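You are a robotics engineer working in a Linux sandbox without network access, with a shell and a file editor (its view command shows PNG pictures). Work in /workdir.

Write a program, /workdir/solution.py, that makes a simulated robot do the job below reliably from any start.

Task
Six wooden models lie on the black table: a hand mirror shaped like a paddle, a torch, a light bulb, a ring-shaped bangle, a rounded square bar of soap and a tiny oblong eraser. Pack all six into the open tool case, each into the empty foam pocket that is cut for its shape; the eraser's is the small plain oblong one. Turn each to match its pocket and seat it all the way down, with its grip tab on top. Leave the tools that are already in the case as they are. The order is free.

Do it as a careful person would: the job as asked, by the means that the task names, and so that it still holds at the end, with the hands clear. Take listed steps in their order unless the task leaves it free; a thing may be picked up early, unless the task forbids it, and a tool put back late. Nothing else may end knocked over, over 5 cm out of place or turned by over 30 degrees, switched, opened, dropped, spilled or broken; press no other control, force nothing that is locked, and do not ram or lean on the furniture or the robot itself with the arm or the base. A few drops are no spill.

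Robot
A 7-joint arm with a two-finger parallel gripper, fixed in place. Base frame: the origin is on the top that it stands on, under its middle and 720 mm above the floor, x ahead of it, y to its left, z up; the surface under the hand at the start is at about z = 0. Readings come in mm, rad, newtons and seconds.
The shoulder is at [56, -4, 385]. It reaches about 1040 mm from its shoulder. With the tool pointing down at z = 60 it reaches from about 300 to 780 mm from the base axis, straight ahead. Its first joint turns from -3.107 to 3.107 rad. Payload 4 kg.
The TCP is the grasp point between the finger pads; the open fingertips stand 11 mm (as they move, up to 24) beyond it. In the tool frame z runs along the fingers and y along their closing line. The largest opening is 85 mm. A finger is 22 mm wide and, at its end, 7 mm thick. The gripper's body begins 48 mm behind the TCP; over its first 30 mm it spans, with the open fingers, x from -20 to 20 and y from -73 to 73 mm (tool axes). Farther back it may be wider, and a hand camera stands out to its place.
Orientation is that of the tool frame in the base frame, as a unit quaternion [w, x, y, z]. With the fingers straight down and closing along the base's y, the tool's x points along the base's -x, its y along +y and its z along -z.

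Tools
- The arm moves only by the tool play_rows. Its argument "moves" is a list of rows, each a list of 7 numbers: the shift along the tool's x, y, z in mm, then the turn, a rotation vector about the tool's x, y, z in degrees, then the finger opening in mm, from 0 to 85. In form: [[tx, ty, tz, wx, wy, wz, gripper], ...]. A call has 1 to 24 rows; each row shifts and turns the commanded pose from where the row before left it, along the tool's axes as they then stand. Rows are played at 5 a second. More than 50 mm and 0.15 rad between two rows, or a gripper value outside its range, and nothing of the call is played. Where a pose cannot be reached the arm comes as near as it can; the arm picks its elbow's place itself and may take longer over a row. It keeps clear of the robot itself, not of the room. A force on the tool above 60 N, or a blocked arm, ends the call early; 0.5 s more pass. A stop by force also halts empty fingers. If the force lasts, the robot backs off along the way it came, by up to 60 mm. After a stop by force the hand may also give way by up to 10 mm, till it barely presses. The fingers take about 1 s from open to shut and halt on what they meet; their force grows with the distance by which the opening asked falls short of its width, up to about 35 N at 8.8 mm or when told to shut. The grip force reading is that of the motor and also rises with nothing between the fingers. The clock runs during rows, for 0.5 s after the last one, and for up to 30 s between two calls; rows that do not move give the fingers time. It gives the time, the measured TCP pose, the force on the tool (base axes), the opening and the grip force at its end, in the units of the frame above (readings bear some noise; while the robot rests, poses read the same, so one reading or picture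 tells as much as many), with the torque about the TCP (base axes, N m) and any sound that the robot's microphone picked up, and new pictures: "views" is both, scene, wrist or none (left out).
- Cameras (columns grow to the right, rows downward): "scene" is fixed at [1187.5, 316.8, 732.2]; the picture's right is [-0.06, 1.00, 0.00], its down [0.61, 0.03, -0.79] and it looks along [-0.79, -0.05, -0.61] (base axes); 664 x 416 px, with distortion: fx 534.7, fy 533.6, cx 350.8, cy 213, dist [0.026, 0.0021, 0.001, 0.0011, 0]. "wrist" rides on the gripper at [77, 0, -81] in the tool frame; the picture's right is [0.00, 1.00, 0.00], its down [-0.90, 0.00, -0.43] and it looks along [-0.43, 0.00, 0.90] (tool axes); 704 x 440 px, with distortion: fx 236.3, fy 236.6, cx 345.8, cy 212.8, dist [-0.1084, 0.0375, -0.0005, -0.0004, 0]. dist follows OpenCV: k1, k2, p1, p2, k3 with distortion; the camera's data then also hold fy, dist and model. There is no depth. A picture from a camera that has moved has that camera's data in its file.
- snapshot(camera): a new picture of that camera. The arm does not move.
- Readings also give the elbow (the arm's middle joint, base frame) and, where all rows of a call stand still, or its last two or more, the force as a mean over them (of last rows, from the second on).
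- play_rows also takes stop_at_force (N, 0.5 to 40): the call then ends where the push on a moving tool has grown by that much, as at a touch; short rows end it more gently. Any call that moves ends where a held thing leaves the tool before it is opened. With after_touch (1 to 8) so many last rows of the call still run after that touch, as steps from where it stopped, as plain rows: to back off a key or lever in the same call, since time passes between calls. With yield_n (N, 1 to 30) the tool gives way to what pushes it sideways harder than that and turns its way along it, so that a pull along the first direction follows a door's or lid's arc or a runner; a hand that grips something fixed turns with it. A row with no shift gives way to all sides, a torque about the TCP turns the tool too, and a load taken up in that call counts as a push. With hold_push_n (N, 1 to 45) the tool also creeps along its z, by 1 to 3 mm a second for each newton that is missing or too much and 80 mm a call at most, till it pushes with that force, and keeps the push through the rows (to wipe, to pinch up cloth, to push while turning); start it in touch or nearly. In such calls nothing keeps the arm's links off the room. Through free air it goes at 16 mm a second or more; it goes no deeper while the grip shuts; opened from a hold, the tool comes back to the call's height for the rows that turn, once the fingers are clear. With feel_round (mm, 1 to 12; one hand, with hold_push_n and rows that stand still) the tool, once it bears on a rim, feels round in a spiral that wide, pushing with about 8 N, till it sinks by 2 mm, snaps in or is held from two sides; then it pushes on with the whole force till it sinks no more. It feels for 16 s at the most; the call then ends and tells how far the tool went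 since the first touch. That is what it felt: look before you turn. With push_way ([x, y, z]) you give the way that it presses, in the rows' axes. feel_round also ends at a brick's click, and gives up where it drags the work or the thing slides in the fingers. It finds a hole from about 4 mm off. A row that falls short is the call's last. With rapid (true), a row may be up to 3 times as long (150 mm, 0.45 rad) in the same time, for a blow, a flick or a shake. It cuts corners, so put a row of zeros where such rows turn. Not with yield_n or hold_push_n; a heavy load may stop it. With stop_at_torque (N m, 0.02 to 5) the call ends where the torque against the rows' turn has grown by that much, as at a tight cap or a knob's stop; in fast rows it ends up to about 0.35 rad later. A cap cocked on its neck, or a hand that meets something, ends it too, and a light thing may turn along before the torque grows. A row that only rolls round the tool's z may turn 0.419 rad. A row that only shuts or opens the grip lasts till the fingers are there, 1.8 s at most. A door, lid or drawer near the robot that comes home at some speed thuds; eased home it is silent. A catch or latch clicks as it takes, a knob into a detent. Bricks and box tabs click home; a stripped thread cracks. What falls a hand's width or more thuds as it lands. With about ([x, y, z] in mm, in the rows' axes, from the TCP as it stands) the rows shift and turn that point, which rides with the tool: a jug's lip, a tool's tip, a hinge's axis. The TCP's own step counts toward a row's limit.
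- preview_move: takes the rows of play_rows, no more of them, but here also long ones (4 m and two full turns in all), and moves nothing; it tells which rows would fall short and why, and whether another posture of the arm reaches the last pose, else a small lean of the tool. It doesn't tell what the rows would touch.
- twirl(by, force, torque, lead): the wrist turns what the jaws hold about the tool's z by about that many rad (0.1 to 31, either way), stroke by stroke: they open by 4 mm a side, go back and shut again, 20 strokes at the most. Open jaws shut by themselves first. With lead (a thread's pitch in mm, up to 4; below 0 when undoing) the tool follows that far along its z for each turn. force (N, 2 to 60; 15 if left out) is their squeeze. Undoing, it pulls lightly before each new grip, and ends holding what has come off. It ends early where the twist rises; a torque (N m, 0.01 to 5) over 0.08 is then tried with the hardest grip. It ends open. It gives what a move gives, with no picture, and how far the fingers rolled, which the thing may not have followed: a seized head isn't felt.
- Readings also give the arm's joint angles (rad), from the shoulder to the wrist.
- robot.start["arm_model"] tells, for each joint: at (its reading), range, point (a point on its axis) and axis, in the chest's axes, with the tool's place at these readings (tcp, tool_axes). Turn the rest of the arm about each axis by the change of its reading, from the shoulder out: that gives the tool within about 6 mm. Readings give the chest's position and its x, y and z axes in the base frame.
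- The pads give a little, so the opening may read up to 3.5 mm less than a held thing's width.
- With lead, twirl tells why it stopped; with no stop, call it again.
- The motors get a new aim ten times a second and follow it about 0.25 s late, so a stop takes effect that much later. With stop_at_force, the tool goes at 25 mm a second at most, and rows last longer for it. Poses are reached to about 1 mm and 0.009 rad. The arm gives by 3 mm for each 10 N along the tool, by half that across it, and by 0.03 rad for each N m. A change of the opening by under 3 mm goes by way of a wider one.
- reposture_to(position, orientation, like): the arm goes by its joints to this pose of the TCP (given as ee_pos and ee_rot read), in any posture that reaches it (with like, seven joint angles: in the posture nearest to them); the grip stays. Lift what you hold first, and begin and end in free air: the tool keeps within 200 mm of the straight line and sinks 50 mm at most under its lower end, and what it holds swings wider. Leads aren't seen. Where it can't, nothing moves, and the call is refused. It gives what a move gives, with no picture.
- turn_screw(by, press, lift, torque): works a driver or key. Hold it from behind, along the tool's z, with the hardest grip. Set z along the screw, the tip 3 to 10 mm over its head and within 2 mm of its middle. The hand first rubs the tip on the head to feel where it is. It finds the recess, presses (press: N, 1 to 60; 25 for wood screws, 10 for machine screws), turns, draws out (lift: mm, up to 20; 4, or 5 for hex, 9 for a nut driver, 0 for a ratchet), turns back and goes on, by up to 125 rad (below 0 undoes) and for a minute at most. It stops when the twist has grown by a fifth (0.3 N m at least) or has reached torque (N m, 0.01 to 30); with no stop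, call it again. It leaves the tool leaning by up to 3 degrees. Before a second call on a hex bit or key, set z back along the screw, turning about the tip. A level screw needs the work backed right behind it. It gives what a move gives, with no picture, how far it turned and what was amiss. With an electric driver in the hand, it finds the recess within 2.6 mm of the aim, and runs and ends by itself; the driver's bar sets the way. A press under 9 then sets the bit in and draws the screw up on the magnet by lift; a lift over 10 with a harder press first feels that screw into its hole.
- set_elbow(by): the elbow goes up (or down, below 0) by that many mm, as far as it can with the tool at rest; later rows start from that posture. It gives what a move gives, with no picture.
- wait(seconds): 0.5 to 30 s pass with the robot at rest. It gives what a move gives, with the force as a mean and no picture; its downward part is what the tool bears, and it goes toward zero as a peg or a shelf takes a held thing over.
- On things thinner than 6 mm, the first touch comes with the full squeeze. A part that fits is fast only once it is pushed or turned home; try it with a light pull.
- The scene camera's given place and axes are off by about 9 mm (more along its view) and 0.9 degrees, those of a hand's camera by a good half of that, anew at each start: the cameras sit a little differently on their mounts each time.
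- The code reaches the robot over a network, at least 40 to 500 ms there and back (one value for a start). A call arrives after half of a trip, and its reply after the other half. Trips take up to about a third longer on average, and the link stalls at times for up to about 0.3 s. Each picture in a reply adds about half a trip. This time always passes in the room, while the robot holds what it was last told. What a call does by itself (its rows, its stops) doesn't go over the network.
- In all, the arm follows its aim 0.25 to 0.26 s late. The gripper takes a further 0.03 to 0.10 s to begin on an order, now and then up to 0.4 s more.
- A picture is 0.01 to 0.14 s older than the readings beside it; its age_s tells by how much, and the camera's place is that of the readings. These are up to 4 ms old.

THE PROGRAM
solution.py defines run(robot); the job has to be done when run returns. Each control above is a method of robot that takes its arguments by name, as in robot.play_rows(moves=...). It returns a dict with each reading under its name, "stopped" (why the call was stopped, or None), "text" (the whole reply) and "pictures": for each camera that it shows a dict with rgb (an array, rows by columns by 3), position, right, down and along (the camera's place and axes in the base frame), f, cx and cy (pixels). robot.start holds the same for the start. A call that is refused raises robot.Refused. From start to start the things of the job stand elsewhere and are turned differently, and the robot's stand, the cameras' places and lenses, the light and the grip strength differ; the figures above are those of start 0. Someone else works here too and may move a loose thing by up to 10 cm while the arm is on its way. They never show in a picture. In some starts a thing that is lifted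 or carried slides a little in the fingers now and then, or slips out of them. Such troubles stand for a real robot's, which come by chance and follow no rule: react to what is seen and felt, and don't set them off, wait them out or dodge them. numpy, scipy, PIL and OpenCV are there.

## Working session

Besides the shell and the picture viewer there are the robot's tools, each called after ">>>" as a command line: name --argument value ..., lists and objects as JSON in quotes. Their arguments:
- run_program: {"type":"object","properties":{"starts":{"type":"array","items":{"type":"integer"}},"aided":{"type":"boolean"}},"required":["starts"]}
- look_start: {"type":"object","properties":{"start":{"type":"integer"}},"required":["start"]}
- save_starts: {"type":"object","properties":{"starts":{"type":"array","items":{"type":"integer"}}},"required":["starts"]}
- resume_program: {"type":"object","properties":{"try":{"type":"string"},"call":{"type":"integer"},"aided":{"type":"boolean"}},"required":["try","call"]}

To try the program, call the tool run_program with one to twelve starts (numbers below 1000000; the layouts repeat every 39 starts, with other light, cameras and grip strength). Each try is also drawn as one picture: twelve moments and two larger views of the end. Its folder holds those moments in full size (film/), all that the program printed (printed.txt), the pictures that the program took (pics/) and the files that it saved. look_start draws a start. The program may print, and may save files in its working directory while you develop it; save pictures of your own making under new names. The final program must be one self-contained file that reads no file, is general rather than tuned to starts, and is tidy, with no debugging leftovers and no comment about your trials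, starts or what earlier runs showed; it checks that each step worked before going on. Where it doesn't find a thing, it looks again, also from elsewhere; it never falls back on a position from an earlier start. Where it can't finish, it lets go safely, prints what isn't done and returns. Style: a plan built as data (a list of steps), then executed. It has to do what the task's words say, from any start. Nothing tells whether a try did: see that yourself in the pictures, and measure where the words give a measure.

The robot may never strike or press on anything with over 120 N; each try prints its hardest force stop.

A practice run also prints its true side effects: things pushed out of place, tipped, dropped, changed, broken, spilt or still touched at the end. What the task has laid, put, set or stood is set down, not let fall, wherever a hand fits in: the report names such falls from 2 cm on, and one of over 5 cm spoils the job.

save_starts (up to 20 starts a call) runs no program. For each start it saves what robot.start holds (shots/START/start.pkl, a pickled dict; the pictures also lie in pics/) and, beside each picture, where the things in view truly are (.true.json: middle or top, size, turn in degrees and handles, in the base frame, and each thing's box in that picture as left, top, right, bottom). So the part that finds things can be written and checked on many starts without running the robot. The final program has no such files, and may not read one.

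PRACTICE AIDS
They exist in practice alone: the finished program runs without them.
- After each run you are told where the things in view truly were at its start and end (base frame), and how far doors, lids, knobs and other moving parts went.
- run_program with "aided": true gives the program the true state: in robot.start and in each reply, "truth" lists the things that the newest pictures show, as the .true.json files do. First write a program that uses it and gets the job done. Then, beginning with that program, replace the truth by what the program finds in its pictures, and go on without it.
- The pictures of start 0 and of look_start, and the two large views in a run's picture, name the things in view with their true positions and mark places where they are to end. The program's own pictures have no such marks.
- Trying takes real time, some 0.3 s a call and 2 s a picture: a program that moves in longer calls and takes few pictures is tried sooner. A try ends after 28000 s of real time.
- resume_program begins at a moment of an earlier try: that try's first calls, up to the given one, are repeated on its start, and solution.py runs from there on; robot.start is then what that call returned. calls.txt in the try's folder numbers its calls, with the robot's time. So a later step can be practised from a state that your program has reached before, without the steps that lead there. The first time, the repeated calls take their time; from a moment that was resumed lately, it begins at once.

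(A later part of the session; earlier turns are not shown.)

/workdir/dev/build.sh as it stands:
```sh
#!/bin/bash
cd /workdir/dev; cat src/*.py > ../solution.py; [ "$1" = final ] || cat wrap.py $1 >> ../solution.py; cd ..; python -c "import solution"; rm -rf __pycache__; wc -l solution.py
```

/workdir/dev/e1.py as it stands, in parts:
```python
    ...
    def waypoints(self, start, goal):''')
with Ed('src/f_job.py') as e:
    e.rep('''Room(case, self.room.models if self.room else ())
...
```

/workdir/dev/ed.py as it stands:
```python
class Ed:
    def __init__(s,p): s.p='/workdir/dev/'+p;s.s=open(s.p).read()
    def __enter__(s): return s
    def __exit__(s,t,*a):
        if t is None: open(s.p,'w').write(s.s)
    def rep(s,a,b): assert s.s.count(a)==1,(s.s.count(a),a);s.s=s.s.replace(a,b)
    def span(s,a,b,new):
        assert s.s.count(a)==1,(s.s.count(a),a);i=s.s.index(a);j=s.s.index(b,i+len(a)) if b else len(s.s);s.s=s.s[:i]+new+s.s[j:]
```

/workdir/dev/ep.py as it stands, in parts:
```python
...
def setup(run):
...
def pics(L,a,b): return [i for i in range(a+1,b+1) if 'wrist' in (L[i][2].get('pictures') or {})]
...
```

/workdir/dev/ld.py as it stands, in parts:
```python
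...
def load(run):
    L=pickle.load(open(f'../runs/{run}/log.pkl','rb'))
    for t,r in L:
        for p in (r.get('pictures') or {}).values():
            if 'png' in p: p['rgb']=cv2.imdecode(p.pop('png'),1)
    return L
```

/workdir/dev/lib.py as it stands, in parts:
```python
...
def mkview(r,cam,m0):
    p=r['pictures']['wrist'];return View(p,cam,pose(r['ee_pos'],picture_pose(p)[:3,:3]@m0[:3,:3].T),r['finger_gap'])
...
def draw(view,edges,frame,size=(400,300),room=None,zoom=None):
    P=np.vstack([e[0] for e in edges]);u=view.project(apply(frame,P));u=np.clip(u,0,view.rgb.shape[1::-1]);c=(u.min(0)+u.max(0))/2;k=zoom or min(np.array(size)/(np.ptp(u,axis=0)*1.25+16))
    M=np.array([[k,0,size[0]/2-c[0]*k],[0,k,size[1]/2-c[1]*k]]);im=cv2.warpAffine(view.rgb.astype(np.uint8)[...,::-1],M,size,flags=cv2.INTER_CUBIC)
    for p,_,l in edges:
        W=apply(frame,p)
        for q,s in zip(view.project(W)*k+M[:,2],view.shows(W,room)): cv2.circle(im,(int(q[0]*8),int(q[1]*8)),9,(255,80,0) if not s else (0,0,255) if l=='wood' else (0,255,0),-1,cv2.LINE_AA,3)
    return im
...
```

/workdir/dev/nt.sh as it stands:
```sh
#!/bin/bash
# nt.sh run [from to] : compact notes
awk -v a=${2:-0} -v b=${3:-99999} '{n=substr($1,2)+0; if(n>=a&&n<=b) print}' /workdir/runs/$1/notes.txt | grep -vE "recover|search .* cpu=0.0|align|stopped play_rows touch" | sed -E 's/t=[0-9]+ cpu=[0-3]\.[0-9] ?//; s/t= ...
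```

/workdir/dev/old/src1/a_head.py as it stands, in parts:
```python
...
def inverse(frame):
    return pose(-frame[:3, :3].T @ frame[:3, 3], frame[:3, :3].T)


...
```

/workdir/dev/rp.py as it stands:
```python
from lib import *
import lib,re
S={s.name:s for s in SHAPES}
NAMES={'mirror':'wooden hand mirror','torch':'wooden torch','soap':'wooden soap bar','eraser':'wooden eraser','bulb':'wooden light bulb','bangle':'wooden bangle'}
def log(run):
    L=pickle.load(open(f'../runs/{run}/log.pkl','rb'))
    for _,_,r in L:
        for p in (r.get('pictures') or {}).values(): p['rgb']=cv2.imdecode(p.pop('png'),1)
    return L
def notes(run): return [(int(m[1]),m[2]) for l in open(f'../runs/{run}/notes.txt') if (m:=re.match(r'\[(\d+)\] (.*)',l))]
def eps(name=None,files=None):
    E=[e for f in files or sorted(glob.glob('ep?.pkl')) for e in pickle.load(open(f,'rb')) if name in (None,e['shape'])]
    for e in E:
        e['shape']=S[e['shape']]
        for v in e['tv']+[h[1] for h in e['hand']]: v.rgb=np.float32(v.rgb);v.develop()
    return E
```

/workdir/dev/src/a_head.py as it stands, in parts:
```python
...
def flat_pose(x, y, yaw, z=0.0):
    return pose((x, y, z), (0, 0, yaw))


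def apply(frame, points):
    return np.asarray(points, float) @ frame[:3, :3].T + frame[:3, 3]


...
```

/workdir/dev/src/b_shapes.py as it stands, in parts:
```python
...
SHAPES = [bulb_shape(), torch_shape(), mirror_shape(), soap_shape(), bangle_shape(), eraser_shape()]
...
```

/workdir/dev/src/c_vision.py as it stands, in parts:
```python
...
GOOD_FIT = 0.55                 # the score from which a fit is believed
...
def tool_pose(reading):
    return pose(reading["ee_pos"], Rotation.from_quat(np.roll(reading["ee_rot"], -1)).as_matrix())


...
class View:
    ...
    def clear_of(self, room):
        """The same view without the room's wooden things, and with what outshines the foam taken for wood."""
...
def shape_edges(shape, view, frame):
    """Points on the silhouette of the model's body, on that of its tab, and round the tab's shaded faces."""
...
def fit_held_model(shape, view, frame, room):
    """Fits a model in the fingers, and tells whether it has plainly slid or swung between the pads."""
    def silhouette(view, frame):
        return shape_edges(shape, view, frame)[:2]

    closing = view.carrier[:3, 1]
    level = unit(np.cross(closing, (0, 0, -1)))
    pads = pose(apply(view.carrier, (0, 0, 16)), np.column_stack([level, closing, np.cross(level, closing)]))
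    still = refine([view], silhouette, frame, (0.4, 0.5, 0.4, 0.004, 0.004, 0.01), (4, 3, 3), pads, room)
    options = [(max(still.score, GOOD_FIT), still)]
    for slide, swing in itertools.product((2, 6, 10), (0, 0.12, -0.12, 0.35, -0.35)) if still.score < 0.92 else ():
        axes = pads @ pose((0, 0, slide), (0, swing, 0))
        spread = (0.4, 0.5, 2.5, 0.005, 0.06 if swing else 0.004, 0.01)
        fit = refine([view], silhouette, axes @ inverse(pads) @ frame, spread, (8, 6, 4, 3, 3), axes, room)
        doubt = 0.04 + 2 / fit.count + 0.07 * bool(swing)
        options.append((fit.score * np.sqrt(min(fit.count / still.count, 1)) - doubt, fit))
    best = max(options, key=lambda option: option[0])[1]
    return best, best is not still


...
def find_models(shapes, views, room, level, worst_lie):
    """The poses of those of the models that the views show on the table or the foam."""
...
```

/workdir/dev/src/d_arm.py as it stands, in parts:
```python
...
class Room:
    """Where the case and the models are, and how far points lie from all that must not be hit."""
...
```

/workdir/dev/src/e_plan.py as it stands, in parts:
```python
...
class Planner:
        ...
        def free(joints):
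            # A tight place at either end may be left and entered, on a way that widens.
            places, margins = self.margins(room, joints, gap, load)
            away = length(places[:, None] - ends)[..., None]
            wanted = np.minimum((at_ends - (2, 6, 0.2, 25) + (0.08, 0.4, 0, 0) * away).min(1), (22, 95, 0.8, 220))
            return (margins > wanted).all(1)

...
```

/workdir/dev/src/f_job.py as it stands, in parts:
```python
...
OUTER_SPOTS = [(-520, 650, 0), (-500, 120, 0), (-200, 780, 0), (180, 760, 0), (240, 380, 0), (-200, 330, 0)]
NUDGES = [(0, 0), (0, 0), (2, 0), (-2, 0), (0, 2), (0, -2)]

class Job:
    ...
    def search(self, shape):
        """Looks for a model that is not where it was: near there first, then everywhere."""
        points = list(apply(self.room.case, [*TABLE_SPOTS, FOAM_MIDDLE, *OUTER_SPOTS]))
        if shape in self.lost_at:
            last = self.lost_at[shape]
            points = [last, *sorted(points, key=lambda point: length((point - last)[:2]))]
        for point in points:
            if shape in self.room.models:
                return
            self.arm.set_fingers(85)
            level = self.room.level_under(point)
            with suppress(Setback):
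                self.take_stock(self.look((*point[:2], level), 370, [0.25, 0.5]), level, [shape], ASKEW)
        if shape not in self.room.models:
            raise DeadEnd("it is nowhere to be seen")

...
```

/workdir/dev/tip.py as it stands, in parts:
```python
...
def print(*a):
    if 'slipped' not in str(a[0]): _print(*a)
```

View /workdir/dev/m1.png

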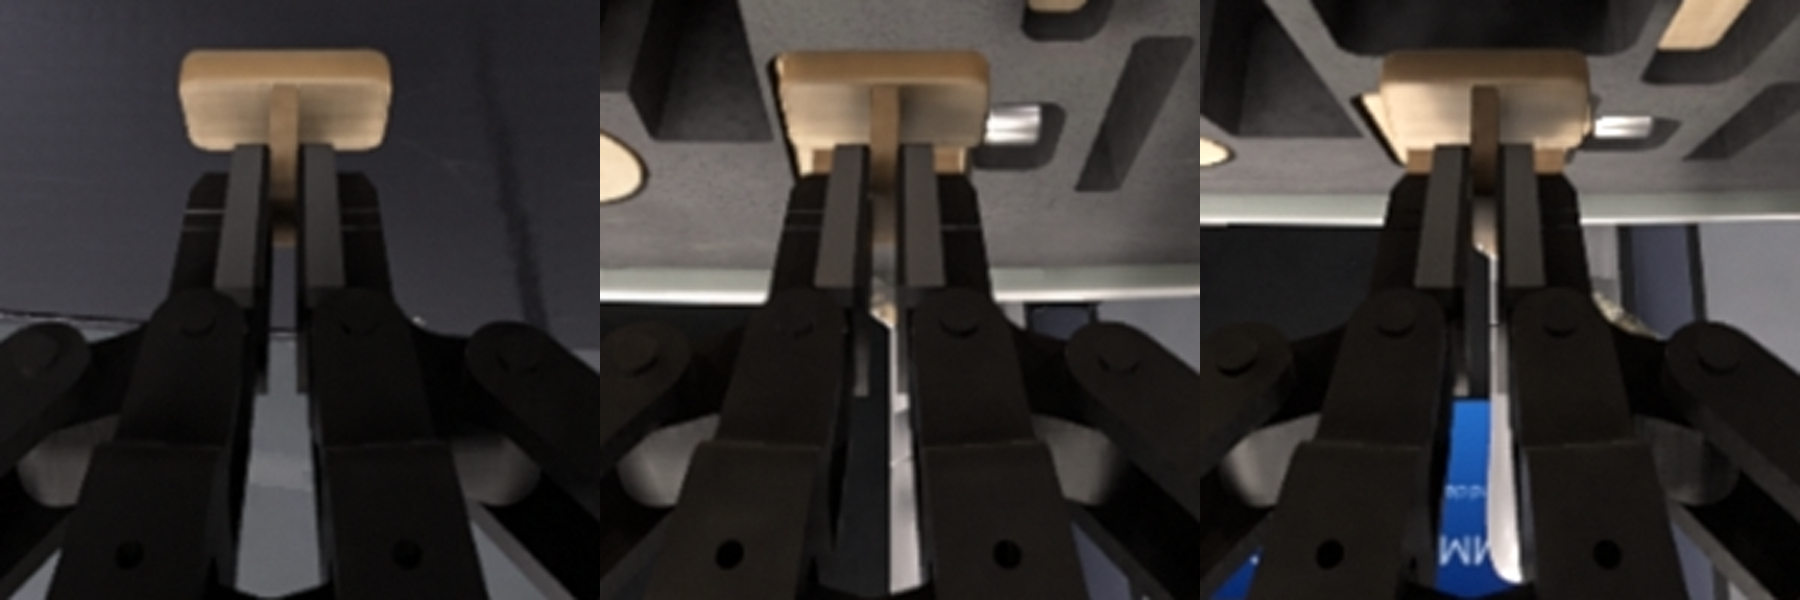

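```bash
cd /workdir/dev; export OMP_NUM_THREADS=1 OPENBLAS_NUM_THREADS=1; cat > t22.py <<'E'
from ep import *
L,N,m0,cam,case=setup('021_start1960')
sh=S['eraser'];room=Room(case)
for s in SHAPES[:-1]: room.models[s]=case@s.seat
tv=[mkview(L[k][2],cam,m0) for k in pics(L,226,238)]
f=find_models([sh],tv[:-1],room,0,0)[sh]
hold=inverse(f)@tool_pose(L[240][2])
ims=[]
_r=refine
for k in (242,246,248):
    v=mkview(L[k][2],cam,m0).clear_of(room)
    out=[]
    def rf(*a,**kw):
        x=_r(*a,**kw);out.append(x);return x
    lib.refine=rf
    F=v.carrier@inverse(hold)
    fit,slid=fit_held_model(sh,v,F,room)
    print(k,slid)
    for x in out: print('  ',err(x.frame,F),round(x.score,2),round(x.seen,2),x.count)
    v.rgb=v.rgb*(0.5+0.5*v.free[...,None])
    ims.append(np.vstack([draw(v,shape_edges(sh,v,x.frame)[:2],x.frame,room=room,zoom=4) for x in (out[0],fit)]))
cv2.imwrite('m1.png',np.hstack(ims))
E
python t22.py; grep -h "SLID" ../runs/01[5-8]*/notes.txt ../runs/021*/notes.txt | wc -l
```

```text
242 False
   [-0.38  0.07 -0.19  0.02  0.02 -0.02] 0.98 0.55 87
246 False
   [ 0.   -0.06 -0.01 -0.01 -0.    0.01] 0.13 0.01 15
   [ 0.03 -0.   -0.59 -0.   -0.    0.01] 0.0 0.0 15
   [-2.56 -0.15  0.37 -0.02  5.59  0.02] 0.13 0.01 15
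   [ 3.53 -0.   -1.54 -0.01 -6.88 -0.  ] 0.0 0.0 15
   [-8.32 -0.54  1.08 -0.04 17.9   0.07] 0.46 0.28 43
   [ 10.51  -0.89  -3.35  -0.12 -18.4   -0.16] 0.0 0.0 15
   [ 0.21 -0.3  -0.65 -0.06 -0.03  0.09] 0.0 0.0 15
   [-1.16 -0.29 -0.9  -0.04  3.74  0.04] 0.0 0.0 15
   [  4.94   0.03  -2.23  -0.03 -10.12   0.07] 0.0 0.0 15
   [-10.24  -0.04  -4.93   0.02  19.92   0.02] 0.01 0.38 57
   [ 10.03  -0.01  -3.49  -0.02 -20.05  -0.01] 0.0 0.0 15
   [ -0.02  -0.03 -10.    -0.    -0.     0.  ] 0.0 0.36 56
   [ -3.59   0.01 -10.04   0.01   6.88   0.  ] 0.0 0.37 58
   [  5.57  -0.12  -3.3   -0.03 -11.89  -0.  ] 0.0 0.0 15
   [-10.32   0.02  -8.91   0.02  20.05   0.01] 0.0 0.42 63
   [ 10.87  -0.06  -4.45  -0.05 -23.38   0.03] 0.0 0.0 15
248 False
   [-0.12 -0.14 -0.18 -0.02  0.01  0.05] 0.96 0.34 54
69
```

View /workdir/dev/m1.png

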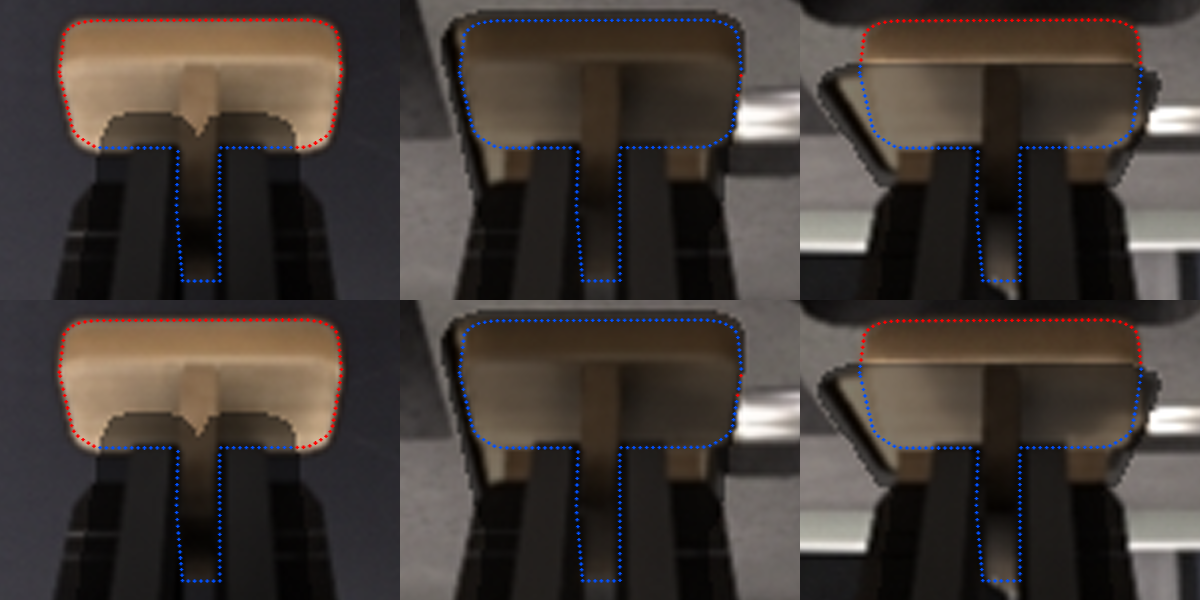

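```bash
cd /workdir/dev; cat > t22.py <<'E'
import re,glob,numpy as np
n=0;bad=0
for f in sorted(glob.glob('../runs/01[3-9]*/notes.txt')+glob.glob('../runs/02*/notes.txt')):
    sh=None
    for l in open(f):
        if ' grasp ' in l: sh=l.split()[2]
        m=re.search(r'measure_load.*?\((\[.*?\]), .est-true (\[.*?\]) yaw (\S+) tilt (\S+)/(\S+) true .*\', (\S+), \'(.*)\'',l)
        if m:
            n+=1;e=eval(m[2]);t,tt=float(m[4]),float(m[5])
            if tt<30 and t<30 and (abs(t-tt)>5 or np.linalg.norm(e)>3.5):
                bad+=1;print(f.split('/')[2],l.split()[0],sh,m[1],m[2],m[3],t,tt,m[7])
print(n,bad)
E
python t22.py
```

```text
014_start49 [128] torch [0.4, 0.4, -0.2, -0.1, 0.1, 0.2] [-0.5, -0.5, 3.6] -0.3 0.4 2.0 0.90/0.5
016_start102 [63] bulb [1.0, 0.3, -0.6, -0.0, 0.1, -0.0] [-0.7, -0.2, 5.0] -0.1 0.3 1.0 0.84/0.8
016_start196 [91] torch [-9.3, -0.1, 12.4, -0.1, -0.1, 0.1] [1.1, -0.3, -7.3] -0.3 0.2 6.0 0.79/0.5 SLID
016_start196 [93] torch [-9.4, -0.1, 12.3, -0.1, -0.2, 0.2] [0.6, -0.3, -7.3] -0.4 0.2 6.0 0.73/0.5
016_start196 [255] eraser [1.6, 0.0, 0.5, -0.0, 0.2, 0.0] [0.4, -0.5, 4.4] -0.0 0.3 1.0 0.87/0.5
016_start196 [257] eraser [1.7, -0.1, 0.5, -0.0, 0.2, 0.0] [0.5, -0.2, 4.3] -0.1 0.3 1.0 0.86/0.5
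017_start1175 [215] torch [0.2, 0.2, 0.4, -0.2, 0.1, -0.1] [-0.4, -0.8, -0.5] -0.1 0.5 7.0 0.75/0.6
017_start1175 [217] torch [0.2, 0.2, 0.4, -0.2, 0.1, -0.0] [-0.1, -0.6, -0.3] 0.1 0.2 7.0 0.79/0.6
017_start1178 [339] eraser [-0.1, -0.2, -0.3, -0.0, -0.1, 0.1] [-0.7, -0.1, 4.6] -0.2 0.2 2.0 0.68/0.6
017_start1178 [341] eraser [-0.2, -0.1, -0.2, -0.0, -0.1, 0.0] [-0.3, 0.2, 4.4] -0.1 0.2 2.0 0.69/0.6
017_start1183 [86] torch [-3.1, 0.3, 4.0, -0.3, 0.0, 0.2] [0.3, 0.2, -4.6] -0.3 0.3 1.0 0.95/0.3 SLID
017_start1183 [90] torch [-2.8, 0.2, 3.9, -0.2, 0.1, 0.1] [0.5, 0.0, -3.5] -0.2 0.1 0.0 0.92/0.3
017_start1183 [92] torch [-2.8, 0.2, 4.0, -0.1, 0.2, 0.1] [0.6, -0.1, -4.0] -0.2 0.1 0.0 0.93/0.3
017_start1184 [51] bulb [-0.1, 0.2, 0.1, -0.0, 0.0, 0.0] [1.0, 0.6, 4.5] -0.1 0.1 1.0 0.90/0.6
017_start1184 [53] bulb [-0.1, 0.3, 0.1, -0.1, 0.0, 0.0] [0.8, 0.8, 4.6] -0.2 0.1 1.0 0.91/0.6
017_start1184 [236] bangle [-3.5, 1.9, 6.7, 0.0, -0.2, -1.4] [1.8, -1.2, 3.2] -0.7 0.4 4.0 0.84/0.7 SLID
018_start1575 [124] torch [0.6, -0.1, -0.2, 0.0, -0.0, 0.1] [0.2, 0.1, 6.7] -0.0 0.2 1.0 0.07/0.7
018_start1578 [224] soap [1.1, 0.7, -0.1, 0.0, 0.0, -0.1] [-1.8, -0.3, 3.0] -0.2 0.1 2.0 0.93/0.5
018_start1578 [226] soap [1.1, 0.5, 0.0, -0.1, 0.1, -0.0] [-1.6, -0.4, 3.3] -0.3 0.1 2.0 0.94/0.5
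018_start1586 [73] bulb [0.7, 0.0, 0.9, -0.0, 0.0, 0.0] [-1.4, 22.1, 8.3] 10.2 27.6 14.0 0.01/0.3
018_start1586 [75] bulb [0.7, -0.0, 0.9, -0.0, 0.0, 0.0] [-1.5, 22.5, 7.6] 10.1 27.1 14.0 0.01/0.3
018_start1586 [80] bulb [0.7, -0.0, 0.9, -0.0, 0.0, 0.0] [-1.8, 22.5, 7.4] 10.0 27.5 14.0 0.01/0.3
018_start1586 [82] bulb [0.7, 0.0, 0.9, -0.0, 0.0, 0.0] [-1.0, 22.4, 7.6] 10.0 27.6 14.0 0.01/0.3
018_start1586 [87] bulb [0.7, 0.0, 0.9, -0.0, 0.0, 0.0] [-1.1, 22.6, 7.8] 9.3 27.8 14.0 0.01/0.3
018_start1586 [89] bulb [0.7, -0.0, 0.9, -0.0, 0.0, 0.0] [-1.2, 22.1, 7.8] 9.8 27.8 14.0 0.01/0.3
018_start1586 [95] bulb [0.7, -0.0, 0.9, -0.0, 0.0, 0.0] [-1.4, 22.7, 7.8] 9.7 28.1 13.0 0.01/0.3
018_start1586 [97] bulb [0.7, 0.0, 0.9, -0.0, 0.0, 0.0] [-0.7, 23.1, 7.8] 9.9 27.4 14.0 0.01/0.3
021_start1960 [246] eraser [-1.2, -0.6, -0.1, 0.0, 18.0, -0.1] [1.0, -3.0, 0.4] 0.1 17.8 1.0 0.85/0.3 SLID
021_start1960 [248] eraser [-1.9, -0.5, -0.4, 0.0, 17.9, -0.2] [0.7, -3.1, 0.5] 0.3 0.2 18.0 0.87/0.4
021_start1962 [144] torch [0.0, 0.8, 1.0, -0.1, 0.1, -0.2] [-1.8, 0.4, -0.8] 0.0 0.3 9.0 0.87/0.8
021_start1962 [146] torch [-0.0, 0.8, 1.0, -0.1, 0.1, -0.2] [-1.3, -0.2, -0.2] 0.0 0.3 9.0 0.87/0.8
1332 31
```

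```bash
cd /workdir/dev; cat an.py; export OMP_NUM_THREADS=1 OPENBLAS_NUM_THREADS=1; python an.py 021; python an.py 018; python an.py 017
```

```text
"""an.py prefix : anomalies in the notes"""
import sys,glob,re,ast,numpy as np
for d in sorted(x for a in sys.argv[1:] for x in glob.glob(f'../runs/{a}*')):
    out=[];sh=''
    for l in open(d+'/notes.txt'):
        m=re.match(r'\[(\d+)\] (\S+) (.*)',l)
        if not m: continue
        i,k,t=m.groups();V=[np.array(ast.literal_eval(x)) for x in re.findall(r'\[[-\d., e]+\]',t)]
        if k=='choose_grip':
            sh=t.split()[0];g=re.search(r'w=(\S+) lean=(\S+) twist=(\S+).*tilt=(\d+)',t)
            if V[1][2]<100: out.append(f'{i}:stage {sh} w{g[1]} l{g[2]} >{g[4]}')
        if k=='REFUSED': out.append('R'+i)
        if 'held thing left' in t: out.append(i+':SLIP')
        elif k in('SETBACK','BUG') and 'slipped' not in t or k=='stopped' and 'touch' not in t: out.append(f"{i}:{k[:4]} {t.replace(' it slipped out of the fingers',' slip').replace('reposture_to','')[:34]}")
        if k=='DROP': out.append(f'{i}:DROP {t.split()[0]}')
        if k=='stopped' and np.linalg.norm(V[0])>15: out.append(f'{i}:F{np.linalg.norm(V[0]):.0f}')
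        if k in('inspect','approach','confirm','measure_load') and 'est-true' in t:
            e=V[1] if k=='measure_load' else V[0];a,b=map(float,re.search(r'tilt ([\d.]+)/(\d+)',t).groups())
            if k=='confirm' and V[1][2]<150: pass
            elif np.linalg.norm(e)>4 or abs(a-b)>5: out.append(f'{i}:{k[:4]} {sh if k[0]=="m" else t.split()[0]} err {e.tolist()} {a:.0f}/{b:.0f}')
            elif k=='inspect' and b>8: out.append(f'{i}:lies {b:.0f}{"F" if V[1][2]>100 else ""}')
            elif k=='confirm' and b>3.5 and V[1][2]>100: out.append(f'{i}:seated {sh} tilt {b:.0f}')
        if k=='lower' and V[0][2]>5.5: out.append(f'{i}:short {sh} {V[0][2]}')
    print(d[8:],' | '.join(out))
021_start1950 116:SLIP
021_start1952 
021_start1954 37:stage bulb w26 l35 >0 | 135:stage mirror w7 l35 >0
021_start1956 68:stage torch w7 l30 >0 | 102:SETB grasp the fingers shut to 0 mm ins
021_start1958 39:stage bulb w8 l-25 >0 | 137:stage mirror w7 l5 >0 | R214 | 237:stage bangle w7 l15 >0 | R318
021_start1960 73:stage torch w7 l50 >0 | 246:meas eraser err [1.0, -3.0, 0.4] 18/1 | 248:meas eraser err [0.7, -3.1, 0.5] 0/18
021_start1962 77:SETB inspect it is no longer where it w | 92:lies 117 | 92:stage torch w33 l6 >80 | 126:lies 80 | 126:stage torch w50 l45 >0 | 133:appr torch err [0.0, -1.2, 0.7] 71/80 | 137:meas torch err [0.1, -1.0, 1.9] 71/80 | 144:meas torch err [-1.8, 0.4, -0.8] 0/9 | 146:meas torch err [-1.3, -0.2, -0.2] 0/9 | 192:stage mirror w7 l-20 >0
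021_start1964 
021_start1966 67:stage torch w50 l50 >0
021_start1968 
021_start1970 41:lies 110 | 41:stage bulb w26 l77 >29 | 74:lies 29
021_start1972 103:SLIP | 151:stage mirror w44 l50 >0 | 161:SLIP | 172:stage mirror w44 l45 >0 | 179:SETB approach it has been moved | 187:stage mirror w44 l-45 >0
018_start1175 36:stage bulb w8 l35 >0 | 132:stage mirror w7 l-5 >0 | 165:SETB approach it has been moved | 189:SLIP | 203:lies 11F | 246:SLIP | 317:stage bangle w7 l-0 >0
018_start1575 50:SLIP | 70:lies 28 | 124:meas torch err [0.2, 0.1, 6.7] 0/1 | 127:short torch 5.6 | 266:SLIP | 296:SLIP
018_start1577 80:SLIP | 99:SLIP | 122:SLIP | 246:SLIP | 297:SLIP
018_start1578 46:SLIP | 64:lies 28 | 176:SLIP | 208:lies 90
018_start1579 39:stage bulb w8 l20 >0 | 214:stage bangle w7 l20 >0
018_start1580 
018_start1581 45:SLIP | 64:lies 28 | 96:stage torch w50 l40 >0 | R107
018_start1582 77:SETB grasp the fingers shut to 0 mm ins | 87:lies 20 | 119:stage mirror w44 l50 >0
018_start1583 69:stage torch w7 l50 >0 | 106:SETB approach it has been moved
018_start1585 67:stage torch w7 l45 >0 | 183:short soap 5.7
018_start1586 58:lies 110 | 58:stage bulb w26 l83 >28 | 66:meas bulb err [3.7, 1.9, 23.5] 108/64 | 73:meas bulb err [-1.4, 22.1, 8.3] 28/14 | 75:meas bulb err [-1.5, 22.5, 7.6] 27/14 | 78:short bulb 9.1 | 80:meas bulb err [-1.8, 22.5, 7.4] 28/14 | 82:meas bulb err [-1.0, 22.4, 7.6] 28/14 | 85:short bulb 9.2 | 87:meas bulb err [-1.1, 22.6, 7.8] 28/14 | 89:meas bulb err [-1.2, 22.1, 7.8] 28/14 | 93:short bulb 9.7 | 95:meas bulb err [-1.4, 22.7, 7.8] 28/13 | 97:meas bulb err [-0.7, 23.1, 7.8] 27/14 | 101:short bulb 8.0 | 117:lies 29 | 151:stage torch w50 l50 >0 | 188:SLIP | 209:lies 159F | 209:stage torch w33 l-9 >117 | 236:lies 117 | 236:stage torch w50 l81 >20 | 251:SLIP | 265:lies 20 | 274:SLIP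 | 289:lies 117 | 289:stage torch w50 l86 >20 | 299:SETB grasp the fingers shut to 0 mm ins | 311:lies 117 | 311:stage torch w50 l86 >20 | 320:SETB grasp the fingers shut to 0 mm ins | 332:lies 117 | 332:stage torch w50 l81 >20 | 343:SLIP | 359:lies 117 | 359:stage torch w50 l86 >20 | 367:SETB grasp the fingers shut to 0 mm ins | 381:lies 117 | 381:stage torch w50 l86 >20 | 410:stage mirror w7 l35 >0 | 480:SLIP | 566:SLIP | 624:lies 20 | 632:SLIP | 645:lies 20 | 653:SLIP | 671:lies 117 | 671:stage torch w33 l4 >80 | 701:lies 80
018_start1587 180:SETB grasp the fingers shut to 0 mm ins
017_start1170 180:SETB approach it has been moved | 230:SLIP
017_start1172 180:SETB grasp the fingers shut to 0 mm ins
017_start1173 102:stage mirror w7 l30 >0 | 211:SLIP | 239:lies 164 | 239:stage bangle w8 l30 >164 | 269:lies 164 | 269:stage bangle w12 l55 >52 | 280:meas bangle err [-0.9, 7.1, 0.9] 164/164 | 286:meas bangle err [-1.3, 2.5, 4.8] 51/52 | 288:meas bangle err [-1.6, 2.0, 5.0] 52/52
017_start1174 39:stage bulb w26 l35 >0 | 136:stage mirror w7 l35 >0 | R300
017_start1175 36:stage bulb w8 l35 >0 | 107:SLIP | 123:lies 117 | 123:stage torch w50 l89 >20 | 132:SETB grasp the fingers shut to 0 mm ins | 145:lies 117 | 145:stage torch w50 l89 >20 | 152:SETB grasp the fingers shut to 0 mm ins | 168:lies 117 | 168:stage torch w50 l-81 >20 | 185:SLIP | 200:lies 117 | 200:stage torch w50 l74 >0 | 207:appr torch err [-0.5, 0.4, 1.6] 110/117 | 211:meas torch err [0.1, 0.4, 1.1] 109/116 | 215:meas torch err [-0.4, -0.8, -0.5] 0/7 | 217:meas torch err [-0.1, -0.6, -0.3] 0/7 | 264:stage mirror w7 l-5 >0 | 357:stage bangle w7 l-0 >0 | 372:SLIP
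017_start1176 70:stage torch w7 l30 >0 | 174:SLIP | 191:lies 122 | 191:stage soap w62 l55 >63 | 207:SLIP | 224:lies 90 | 224:stage soap w62 l-75 >29 | 240:meas soap err [-4.5, -0.4, -0.5] 25/30 | 242:meas soap err [-4.9, -0.2, -0.4] 29/33 | 330:SLIP
017_start1178 40:stage bulb w8 l-25 >0 | 135:stage mirror w7 l5 >0 | 168:SETB approach it has been moved | R232 | 255:stage bangle w7 l15 >0 | R334 | 339:meas eraser err [-0.7, -0.1, 4.6] 0/2 | 341:meas eraser err [-0.3, 0.2, 4.4] 0/2
017_start1179 110:stage mirror w44 l-15 >0 | 142:SETB approach it has been moved
017_start1181 101:stage mirror w7 l25 >0 | 139:SLIP | 226:stage bangle w7 l25 >0
017_start1182 58:SLIP | 104:stage mirror w7 l-20 >0 | 117:SLIP | 147:SLIP | 175:SLIP | 194:SLIP | 249:SETB approach it has been moved | 298:SLIP
017_start1183 R32 | R34 | R35 | R37 | 77:stage torch w7 l45 >0 | 86:meas torch err [0.3, 0.2, -4.6] 0/1 | 92:meas torch err [0.6, -0.1, -4.0] 0/0
017_start1184 51:meas bulb err [1.0, 0.6, 4.5] 0/1 | 53:meas bulb err [0.8, 0.8, 4.6] 0/1 | 78:SLIP | 100:SLIP | 264:SLIP
```

```bash
cd /workdir/dev; export OMP_NUM_THREADS=1 OPENBLAS_NUM_THREADS=1; cat > t22.py <<'E'
from ed import Ed
with Ed('src/c_vision.py') as e:
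    e.rep('''    options = [(max(still.score, GOOD_FIT), still)]
    for slide, swing in itertools.product((2, 6, 10), (0, 0.12, -0.12, 0.35, -0.35)) if still.score < 0.92 else ():
''','''    if still.score > 0.92 or still.seen < 0.1:
        return still, False
    options = [(max(still.score, GOOD_FIT), still)]
    for slide, swing in itertools.product((2, 6, 10), (0, 0.12, -0.12, 0.35, -0.35)):
''')
with Ed('src/f_job.py') as e:
    e.rep('''NUDGES =''','''UNDER_CASE = [(-170, 250, 0), (130, 250, 0)]
NUDGES =''')
    e.rep('''        for point in points:
            if shape in self.room.models:
                return
''','''        from_above = [(point, [0.25, 0.5]) for point in points]
        from_low = [(point, [0.9, 1.0]) for point in apply(self.room.table, UNDER_CASE)]
        for point, slants in from_above + from_low:
            if shape in self.room.models:
                return
''')
    e.rep("370, [0.25, 0.5]), level","370, slants), level")
E
python t22.py; ./build.sh; ./nt.sh 020_start1587 360 460; sed -n 378,386p ../runs/020_start1587/calls.txt | cut -c1-200
```

```text
1951 solution.py
[367] SETBACK grip it had to be drawn into the open first
[373] inspect bangle cpu=17.9 [-0.2 -0.5 0.7] yaw 0.8 tilt 0/0 true [342 206 16] z [0 32]
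[373] LIES [-155 258 7]
[373] grip bangle w=7 lean=55 twist=0.3 esc=[-0 80 45] goal=[-41 398 -0] tilt=0 
[377] approach bangle [-0.1 -0.4 1.1] yaw 0.8 tilt 0/0 true [342 206 16] z [0 32]
[379] grasp bangle (7 35.8 [-1.8 5.3 2])
[380] stopped play_rows stopped in row 3: the held thing left the tool; the commanded pose is now the measured one F [-0.1 0.3 -0.6] gap 0.1
[380] SETBACK lift it slipped out of the fingers
378 1038.4 s play_rows
379 1040.1 s play_rows
380 1041.8 s play_rows
381 1045.0 s play_rows
382 1047.1 s play_rows
383 1049.9 s reposture_to
384 1052.7 s reposture_to
385 1055.7 s reposture_to
386 1056.6 s play_rows
```

>>> resume_program --try "020_start1587" --call 385 --aided true

```text
start 1587: the program ran to its end; ended at 1056 s after 0 calls; force stops 0; side effects: none; picture: runs/022_start1587/film.png
truly, at the start (base frame, mm): wooden hand mirror middle [608.0, 304.0, 18.0], turned -61.0 degrees; mirror pocket top [494.0, -147.0, 189.0], turned 0.0 degrees; wooden bangle middle [296.0, 495.0, 16.0], turned 119.0 degrees; bangle pocket top [486.0, -52.0, 191.0], turned 60.0 degrees; wooden eraser middle [200.0, 348.0, 16.0], turned -130.0 degrees; eraser pocket top [404.0, -97.0, 193.0], turned -90.0 degrees; wooden soap bar middle [229.0, 637.0, 20.0], turned 76.0 degrees; soap pocket top [580.0, -51.0, 185.0], turned -90.0 degrees; wooden light bulb middle [295.0, 342.0, 38.0], turned 35.0 degrees; wooden torch middle [490.0, 566.0, 29.0], turned -55.0 degrees; torch pocket top [642.0, 106.0, 173.0], turned 180.0 degrees; near case latch middle [333.0, 226.0, 168.0], turned to 176.0 degrees (shut 0.0, open 176.0); wooden screwdriver middle [376.0, 105.0, 205.0], turned 180.0 degrees; large wooden spanner middle [388.0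, 32.0, 211.0], turned 1.0 degrees
truly, at the end (base frame, mm): wooden hand mirror middle [493.0, -148.0, 207.0], turned 0.0 degrees; mirror pocket top [494.0, -147.0, 189.0], turned 0.0 degrees; wooden bangle middle [343.0, 191.0, 16.0], turned 130.0 degrees; bangle pocket top [486.0, -52.0, 191.0], turned 60.0 degrees; wooden eraser middle [200.0, 348.0, 16.0], turned -130.0 degrees; eraser pocket top [404.0, -97.0, 193.0], turned -90.0 degrees; wooden soap bar middle [580.0, -51.0, 204.0], turned 90.0 degrees; soap pocket top [580.0, -51.0, 185.0], turned -90.0 degrees; wooden light bulb middle [572.0, 28.0, 203.0], turned -128.0 degrees; wooden torch middle [641.0, 106.0, 201.0], turned -180.0 degrees; torch pocket top [642.0, 106.0, 173.0], turned 180.0 degrees; near case latch middle [333.0, 226.0, 168.0], turned to 176.0 degrees (shut 0.0, open 176.0); wooden screwdriver middle [376.0, 105.0, 205.0], turned 180.0 degrees; large wooden spanner middle [388.0, 32.0, 211.0], turned 1.0 degrees; far case latch middle [693.0, 226.0, 168.0], turned to 176.0 degrees (shut 0.0, open 176.0)
truly, parts that move: near case latch turns from 0 (shut) to 176 (open) degrees: 176 at the start, 176 to 176 on the way, 176 at the end; far case latch turns from 0 (shut) to 176 (open) degrees: 176 at the start, 176 to 176 on the way, 176 at the end; near stay arm turns from -4 (shut) to 175 (open) degrees: -0 at the start, -0 to -0 on the way, -0 at the end; red sunglasses right temple turns from 88 (shut) to 0 (open) degrees: 0 at the start, 0 to 0 on the way, 0 at the end; far stay arm turns from -4 (shut) to 175 (open) degrees: -0 at the start, -0 to -0 on the way, -0 at the end
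Traceback (most recent call last):
  File "solution.py", line 1948, in run
    try: _run(_Rec(robot))
         ~~~~^^^^^^^^^^^^^
  File "solution.py", line 1874, in run
    job = Job(robot)
  File "solution.py", line 1517, in __init__
    self.arm = Arm(robot)
               ~~~^^^^^^^
  File "solution.py", line 1437, in __init__
    self.given_mount = inverse(self.tool) @ picture_pose(robot.start["pictures"]["wrist"])
                                                         ~~~~~~~~~~~~~~~~~~~~~~~^^^^^^^^^
KeyError: 'wrist'
```

>>> resume_program --try "020_start1587" --call 386 --aided true

```text
start 1587: the program ran to its end; ended at 1082 s after 12 calls; force stops 2, the hardest at 65 N; side effects: case lid is still touched; picture: runs/023_start1587/film.png
truly, at the start (base frame, mm): wooden hand mirror middle [608.0, 304.0, 18.0], turned -61.0 degrees; mirror pocket top [494.0, -147.0, 189.0], turned 0.0 degrees; wooden bangle middle [296.0, 495.0, 16.0], turned 119.0 degrees; bangle pocket top [486.0, -52.0, 191.0], turned 60.0 degrees; wooden eraser middle [200.0, 348.0, 16.0], turned -130.0 degrees; eraser pocket top [404.0, -97.0, 193.0], turned -90.0 degrees; wooden soap bar middle [229.0, 637.0, 20.0], turned 76.0 degrees; soap pocket top [580.0, -51.0, 185.0], turned -90.0 degrees; wooden light bulb middle [295.0, 342.0, 38.0], turned 35.0 degrees; wooden torch middle [490.0, 566.0, 29.0], turned -55.0 degrees; torch pocket top [642.0, 106.0, 173.0], turned 180.0 degrees; near case latch middle [333.0, 226.0, 168.0], turned to 176.0 degrees (shut 0.0, open 176.0); wooden screwdriver middle [376.0, 105.0, 205.0], turned 180.0 degrees; large wooden spanner middle [388.0, 32.0, 211.0], turned 1.0 degrees
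truly, at the end (base frame, mm): wooden hand mirror middle [493.0, -152.0, 207.0], turned 0.0 degrees; mirror pocket top [493.0, -150.0, 189.0], turned 0.0 degrees; wooden bangle middle [343.0, 191.0, 16.0], turned 130.0 degrees; bangle pocket top [485.0, -55.0, 191.0], turned 60.0 degrees; wooden eraser middle [200.0, 348.0, 16.0], turned -130.0 degrees; eraser pocket top [403.0, -100.0, 193.0], turned -90.0 degrees; wooden soap bar middle [579.0, -55.0, 204.0], turned 91.0 degrees; soap pocket top [579.0, -53.0, 185.0], turned -90.0 degrees; wooden light bulb middle [570.0, 23.0, 203.0], turned -128.0 degrees; wooden torch middle [640.0, 102.0, 201.0], turned -180.0 degrees; torch pocket top [640.0, 103.0, 173.0], turned -180.0 degrees; tool case lid middle [513.0, -382.0, 477.0], turned to 93.9 degrees (shut 0.0, open 94.0); near stay link middle [191.0, -270.0, 357.0], turned to -0.0 degrees (shut 0.0, open 178.0); near stay arm middle [187.0, -148.0, 262.0], turned to -0.0 degrees (shut -4.0, open 175.0); perfume bottle cap middle [306.0, -146.0, 197.0], turned 90.0 degrees
truly, parts that move: near case latch turns from 0 (shut) to 176 (open) degrees: 176 at the start, 176 to 176 on the way, 176 at the end; far case latch turns from 0 (shut) to 176 (open) degrees: 176 at the start, 176 to 176 on the way, 176 at the end; tool case lid turns from 0 (shut) to 94 (open) degrees: 93.9 at the start, 93.9 to 93.9 on the way, 93.9 at the end; near stay link turns from 0 (shut) to 178 (open) degrees: -0 at the start, -0 to -0 on the way, -0 at the end; near stay arm turns from -4 (shut) to 175 (open) degrees: -0 at the start, -0 to -0 on the way, -0 at the end
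find the case: the arm was stopped (the force on the tool passed its limit at 62 N (the readings are from after the stop); the commanded pose is now the measured one)
find the case: the arm was stopped (the force on the tool passed its limit at 65 N (the readings are from after the stop); the commanded pose is now the measured one)
find the case: the arm was stopped (the arm was blocked (hand on something outside); the commanded pose is now the measured one)
Not packed: bulb, torch, mirror, soap, bangle, eraser.
```

```bash
cd /workdir/dev; cut -c1-250 ../runs/023_start1587/notes.txt; ls ../runs/023_start1587/pics; cat ../runs/023_start1587/calls.txt | tail -14
```

```text
[1] spot_case  t=1057 cpu=2.3 ([-1071.3, 55.4, -0.0, 0.0, -0.0, -131.6], 'mount', [-0.0, 0.0, 0.0, 0.0, 0.0, 0.0])
[5] stopped reposture_to the force on the tool passed its limit at 62 N (the readings are from after the stop); the commanded pose is now the measured one F [-21.2, 33.3, -14.1] gap 84.6
[5] QERR [0.5, -0.1, 0.19, 0.23, 0.27, 0.08, -0.27]
[5] SETBACK measure_case the arm was stopped (the force on the tool passed its limit at 62 N (the readings are from after the stop); the commanded pose is now the measured one)
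[5] recover  t=1069 cpu=0.0 
[6] spot_case  t=1069 cpu=2.1 ([-834.7, 377.8, -0.0, 0.0, -0.0, -154.3], 'mount', [-0.0, 0.0, 0.0, 0.0, 0.0, 0.0])
[7] QERR [0.03, -0.04, -0.06, 0.11, 0.14, 0.03, -0.16]
[8] stopped reposture_to the force on the tool passed its limit at 65 N (the readings are from after the stop); the commanded pose is now the measured one F [3.1, 4.3, -1.4] gap 85.3
[8] QERR [0.71, -0.08, -0.1, 0.06, 0.17, 0.01, -0.04]
[8] SETBACK measure_case the arm was stopped (the force on the tool passed its limit at 65 N (the readings are from after the stop); the commanded pose is now the measured one)
[8] recover  t=1075 cpu=0.0 
[9] spot_case  t=1075 cpu=2.2 ([-818.2, 514.4, -0.0, 0.0, 0.0, -151.6], 'mount', [-0.0, 0.0, 0.0, 0.0, 0.0, 0.0])
[11] stopped reposture_to the arm was blocked (hand on something outside); the commanded pose is now the measured one F [-5.4, -3.0, -1.9] gap 85.3
[11] QERR [-0.39, -0.19, 0.18, 0.24, -0.49, -0.54, -0.13]
[11] SETBACK measure_case the arm was stopped (the arm was blocked (hand on something outside); the commanded pose is now the measured one)
[12] stopped play_rows touch F [-1.3, 0.4, -1.7] gap 85.3
[12] recover  t=1082 cpu=0.0 
441_wrist.json
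441_wrist.png
442_scene.json
442_scene.png
447_scene.json
447_scene.png
450_scene.json
450_scene.png
385 1055.7 s reposture_to
386 1056.6 s play_rows
387 1056.9 s snapshot
388 1060.4 s reposture_to
389 1063.7 s reposture_to
390 1066.8 s reposture_to
391 1069.4 s reposture_to
392 1070.1 s snapshot
393 1073.4 s reposture_to
394 1075.2 s reposture_to
395 1075.5 s snapshot
396 1078.9 s reposture_to
397 1080.5 s reposture_to
398 1081.8 s play_rows
```

View /workdir/runs/023_start1587/film.png

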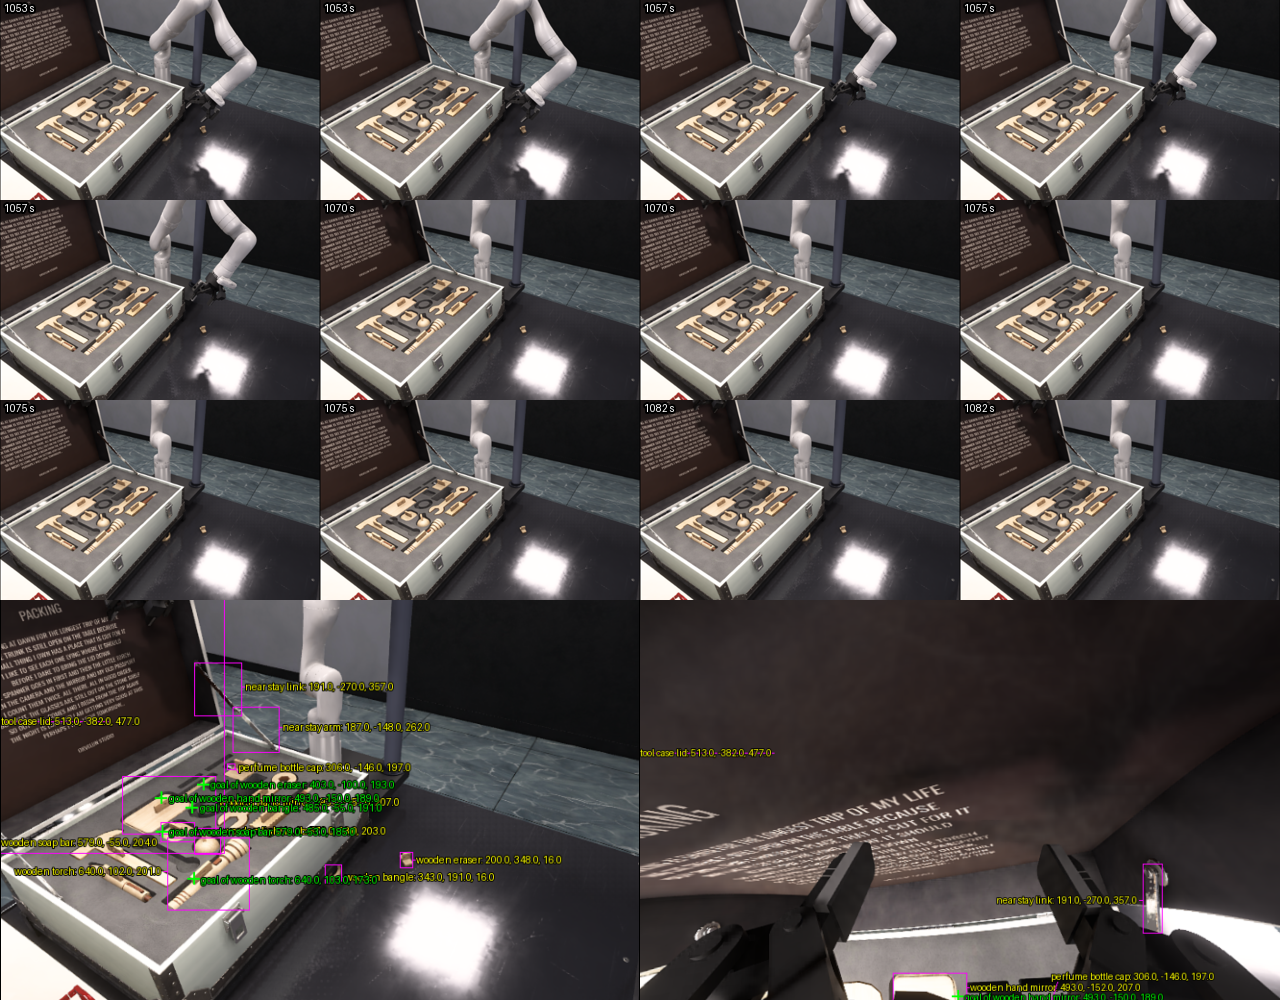

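```bash
cd /workdir/dev; export OMP_NUM_THREADS=1 OPENBLAS_NUM_THREADS=1; cat ld.py; ls ../shots | tr '\n' ' '; cat > sc.py <<'E'
"""collect start readings (scene+wrist+true case) into starts.pkl"""
from rp import *
out={}
def add(name,r,truth):
    t=next((x for x in truth if x['name']=='mirror pocket'),None)
    if t is None: return
    case=flat_pose(*t['top'][:2],np.radians(t['yaw']))@flat_pose(6,96.8,0)
    out[name]=(r,case)
for d in sorted(glob.glob('../shots/*')):
    r=pickle.load(open(d+'/start.pkl','rb'));T=[]
    for f in glob.glob(d+'/pics/*.true.json'):
        j=json.load(open(f));T+=j if isinstance(j,list) else j.get('things',[])
    add('s'+os.path.basename(d),r,T)
for d in sorted(glob.glob('../runs/0*/log.pkl')):
    run=d.split('/')[2];n='s'+run.split('start')[1]
    if n in out: continue
    L=pickle.load(open(d,'rb'))
    try:
        r=L[0][2]
        if r['time_s']>1: continue
        for p in r['pictures'].values(): p['rgb']=cv2.imdecode(p.pop('png'),1)
        add(n,r,r['truth'])
    except Exception as e: print(run,e)
L=log('023_start1587');r=dict(L[0][2]);r['pictures']['scene']=L[1][2]['pictures']['scene'];add('resumed',r,L[1][2]['truth'])
pickle.dump(out,open('starts.pkl','wb'));print(len(out))
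E
python sc.py
```

```text
import pickle,cv2,numpy as np
def load(run):
    L=pickle.load(open(f'../runs/{run}/log.pkl','rb'))
    for t,r in L:
        for p in (r.get('pictures') or {}).values():
            if 'png' in p: p['rgb']=cv2.imdecode(p.pop('png'),1)
    return L
0 1 10 100 101 102 104 11 118 12 13 133 14 141 15 157 16 17 172 18 180 19 196 2 20 21 211 219 22 23 24 25 26 27 3 4 5 6 7 79 8 82 85 88 9 90 94 99 102
```

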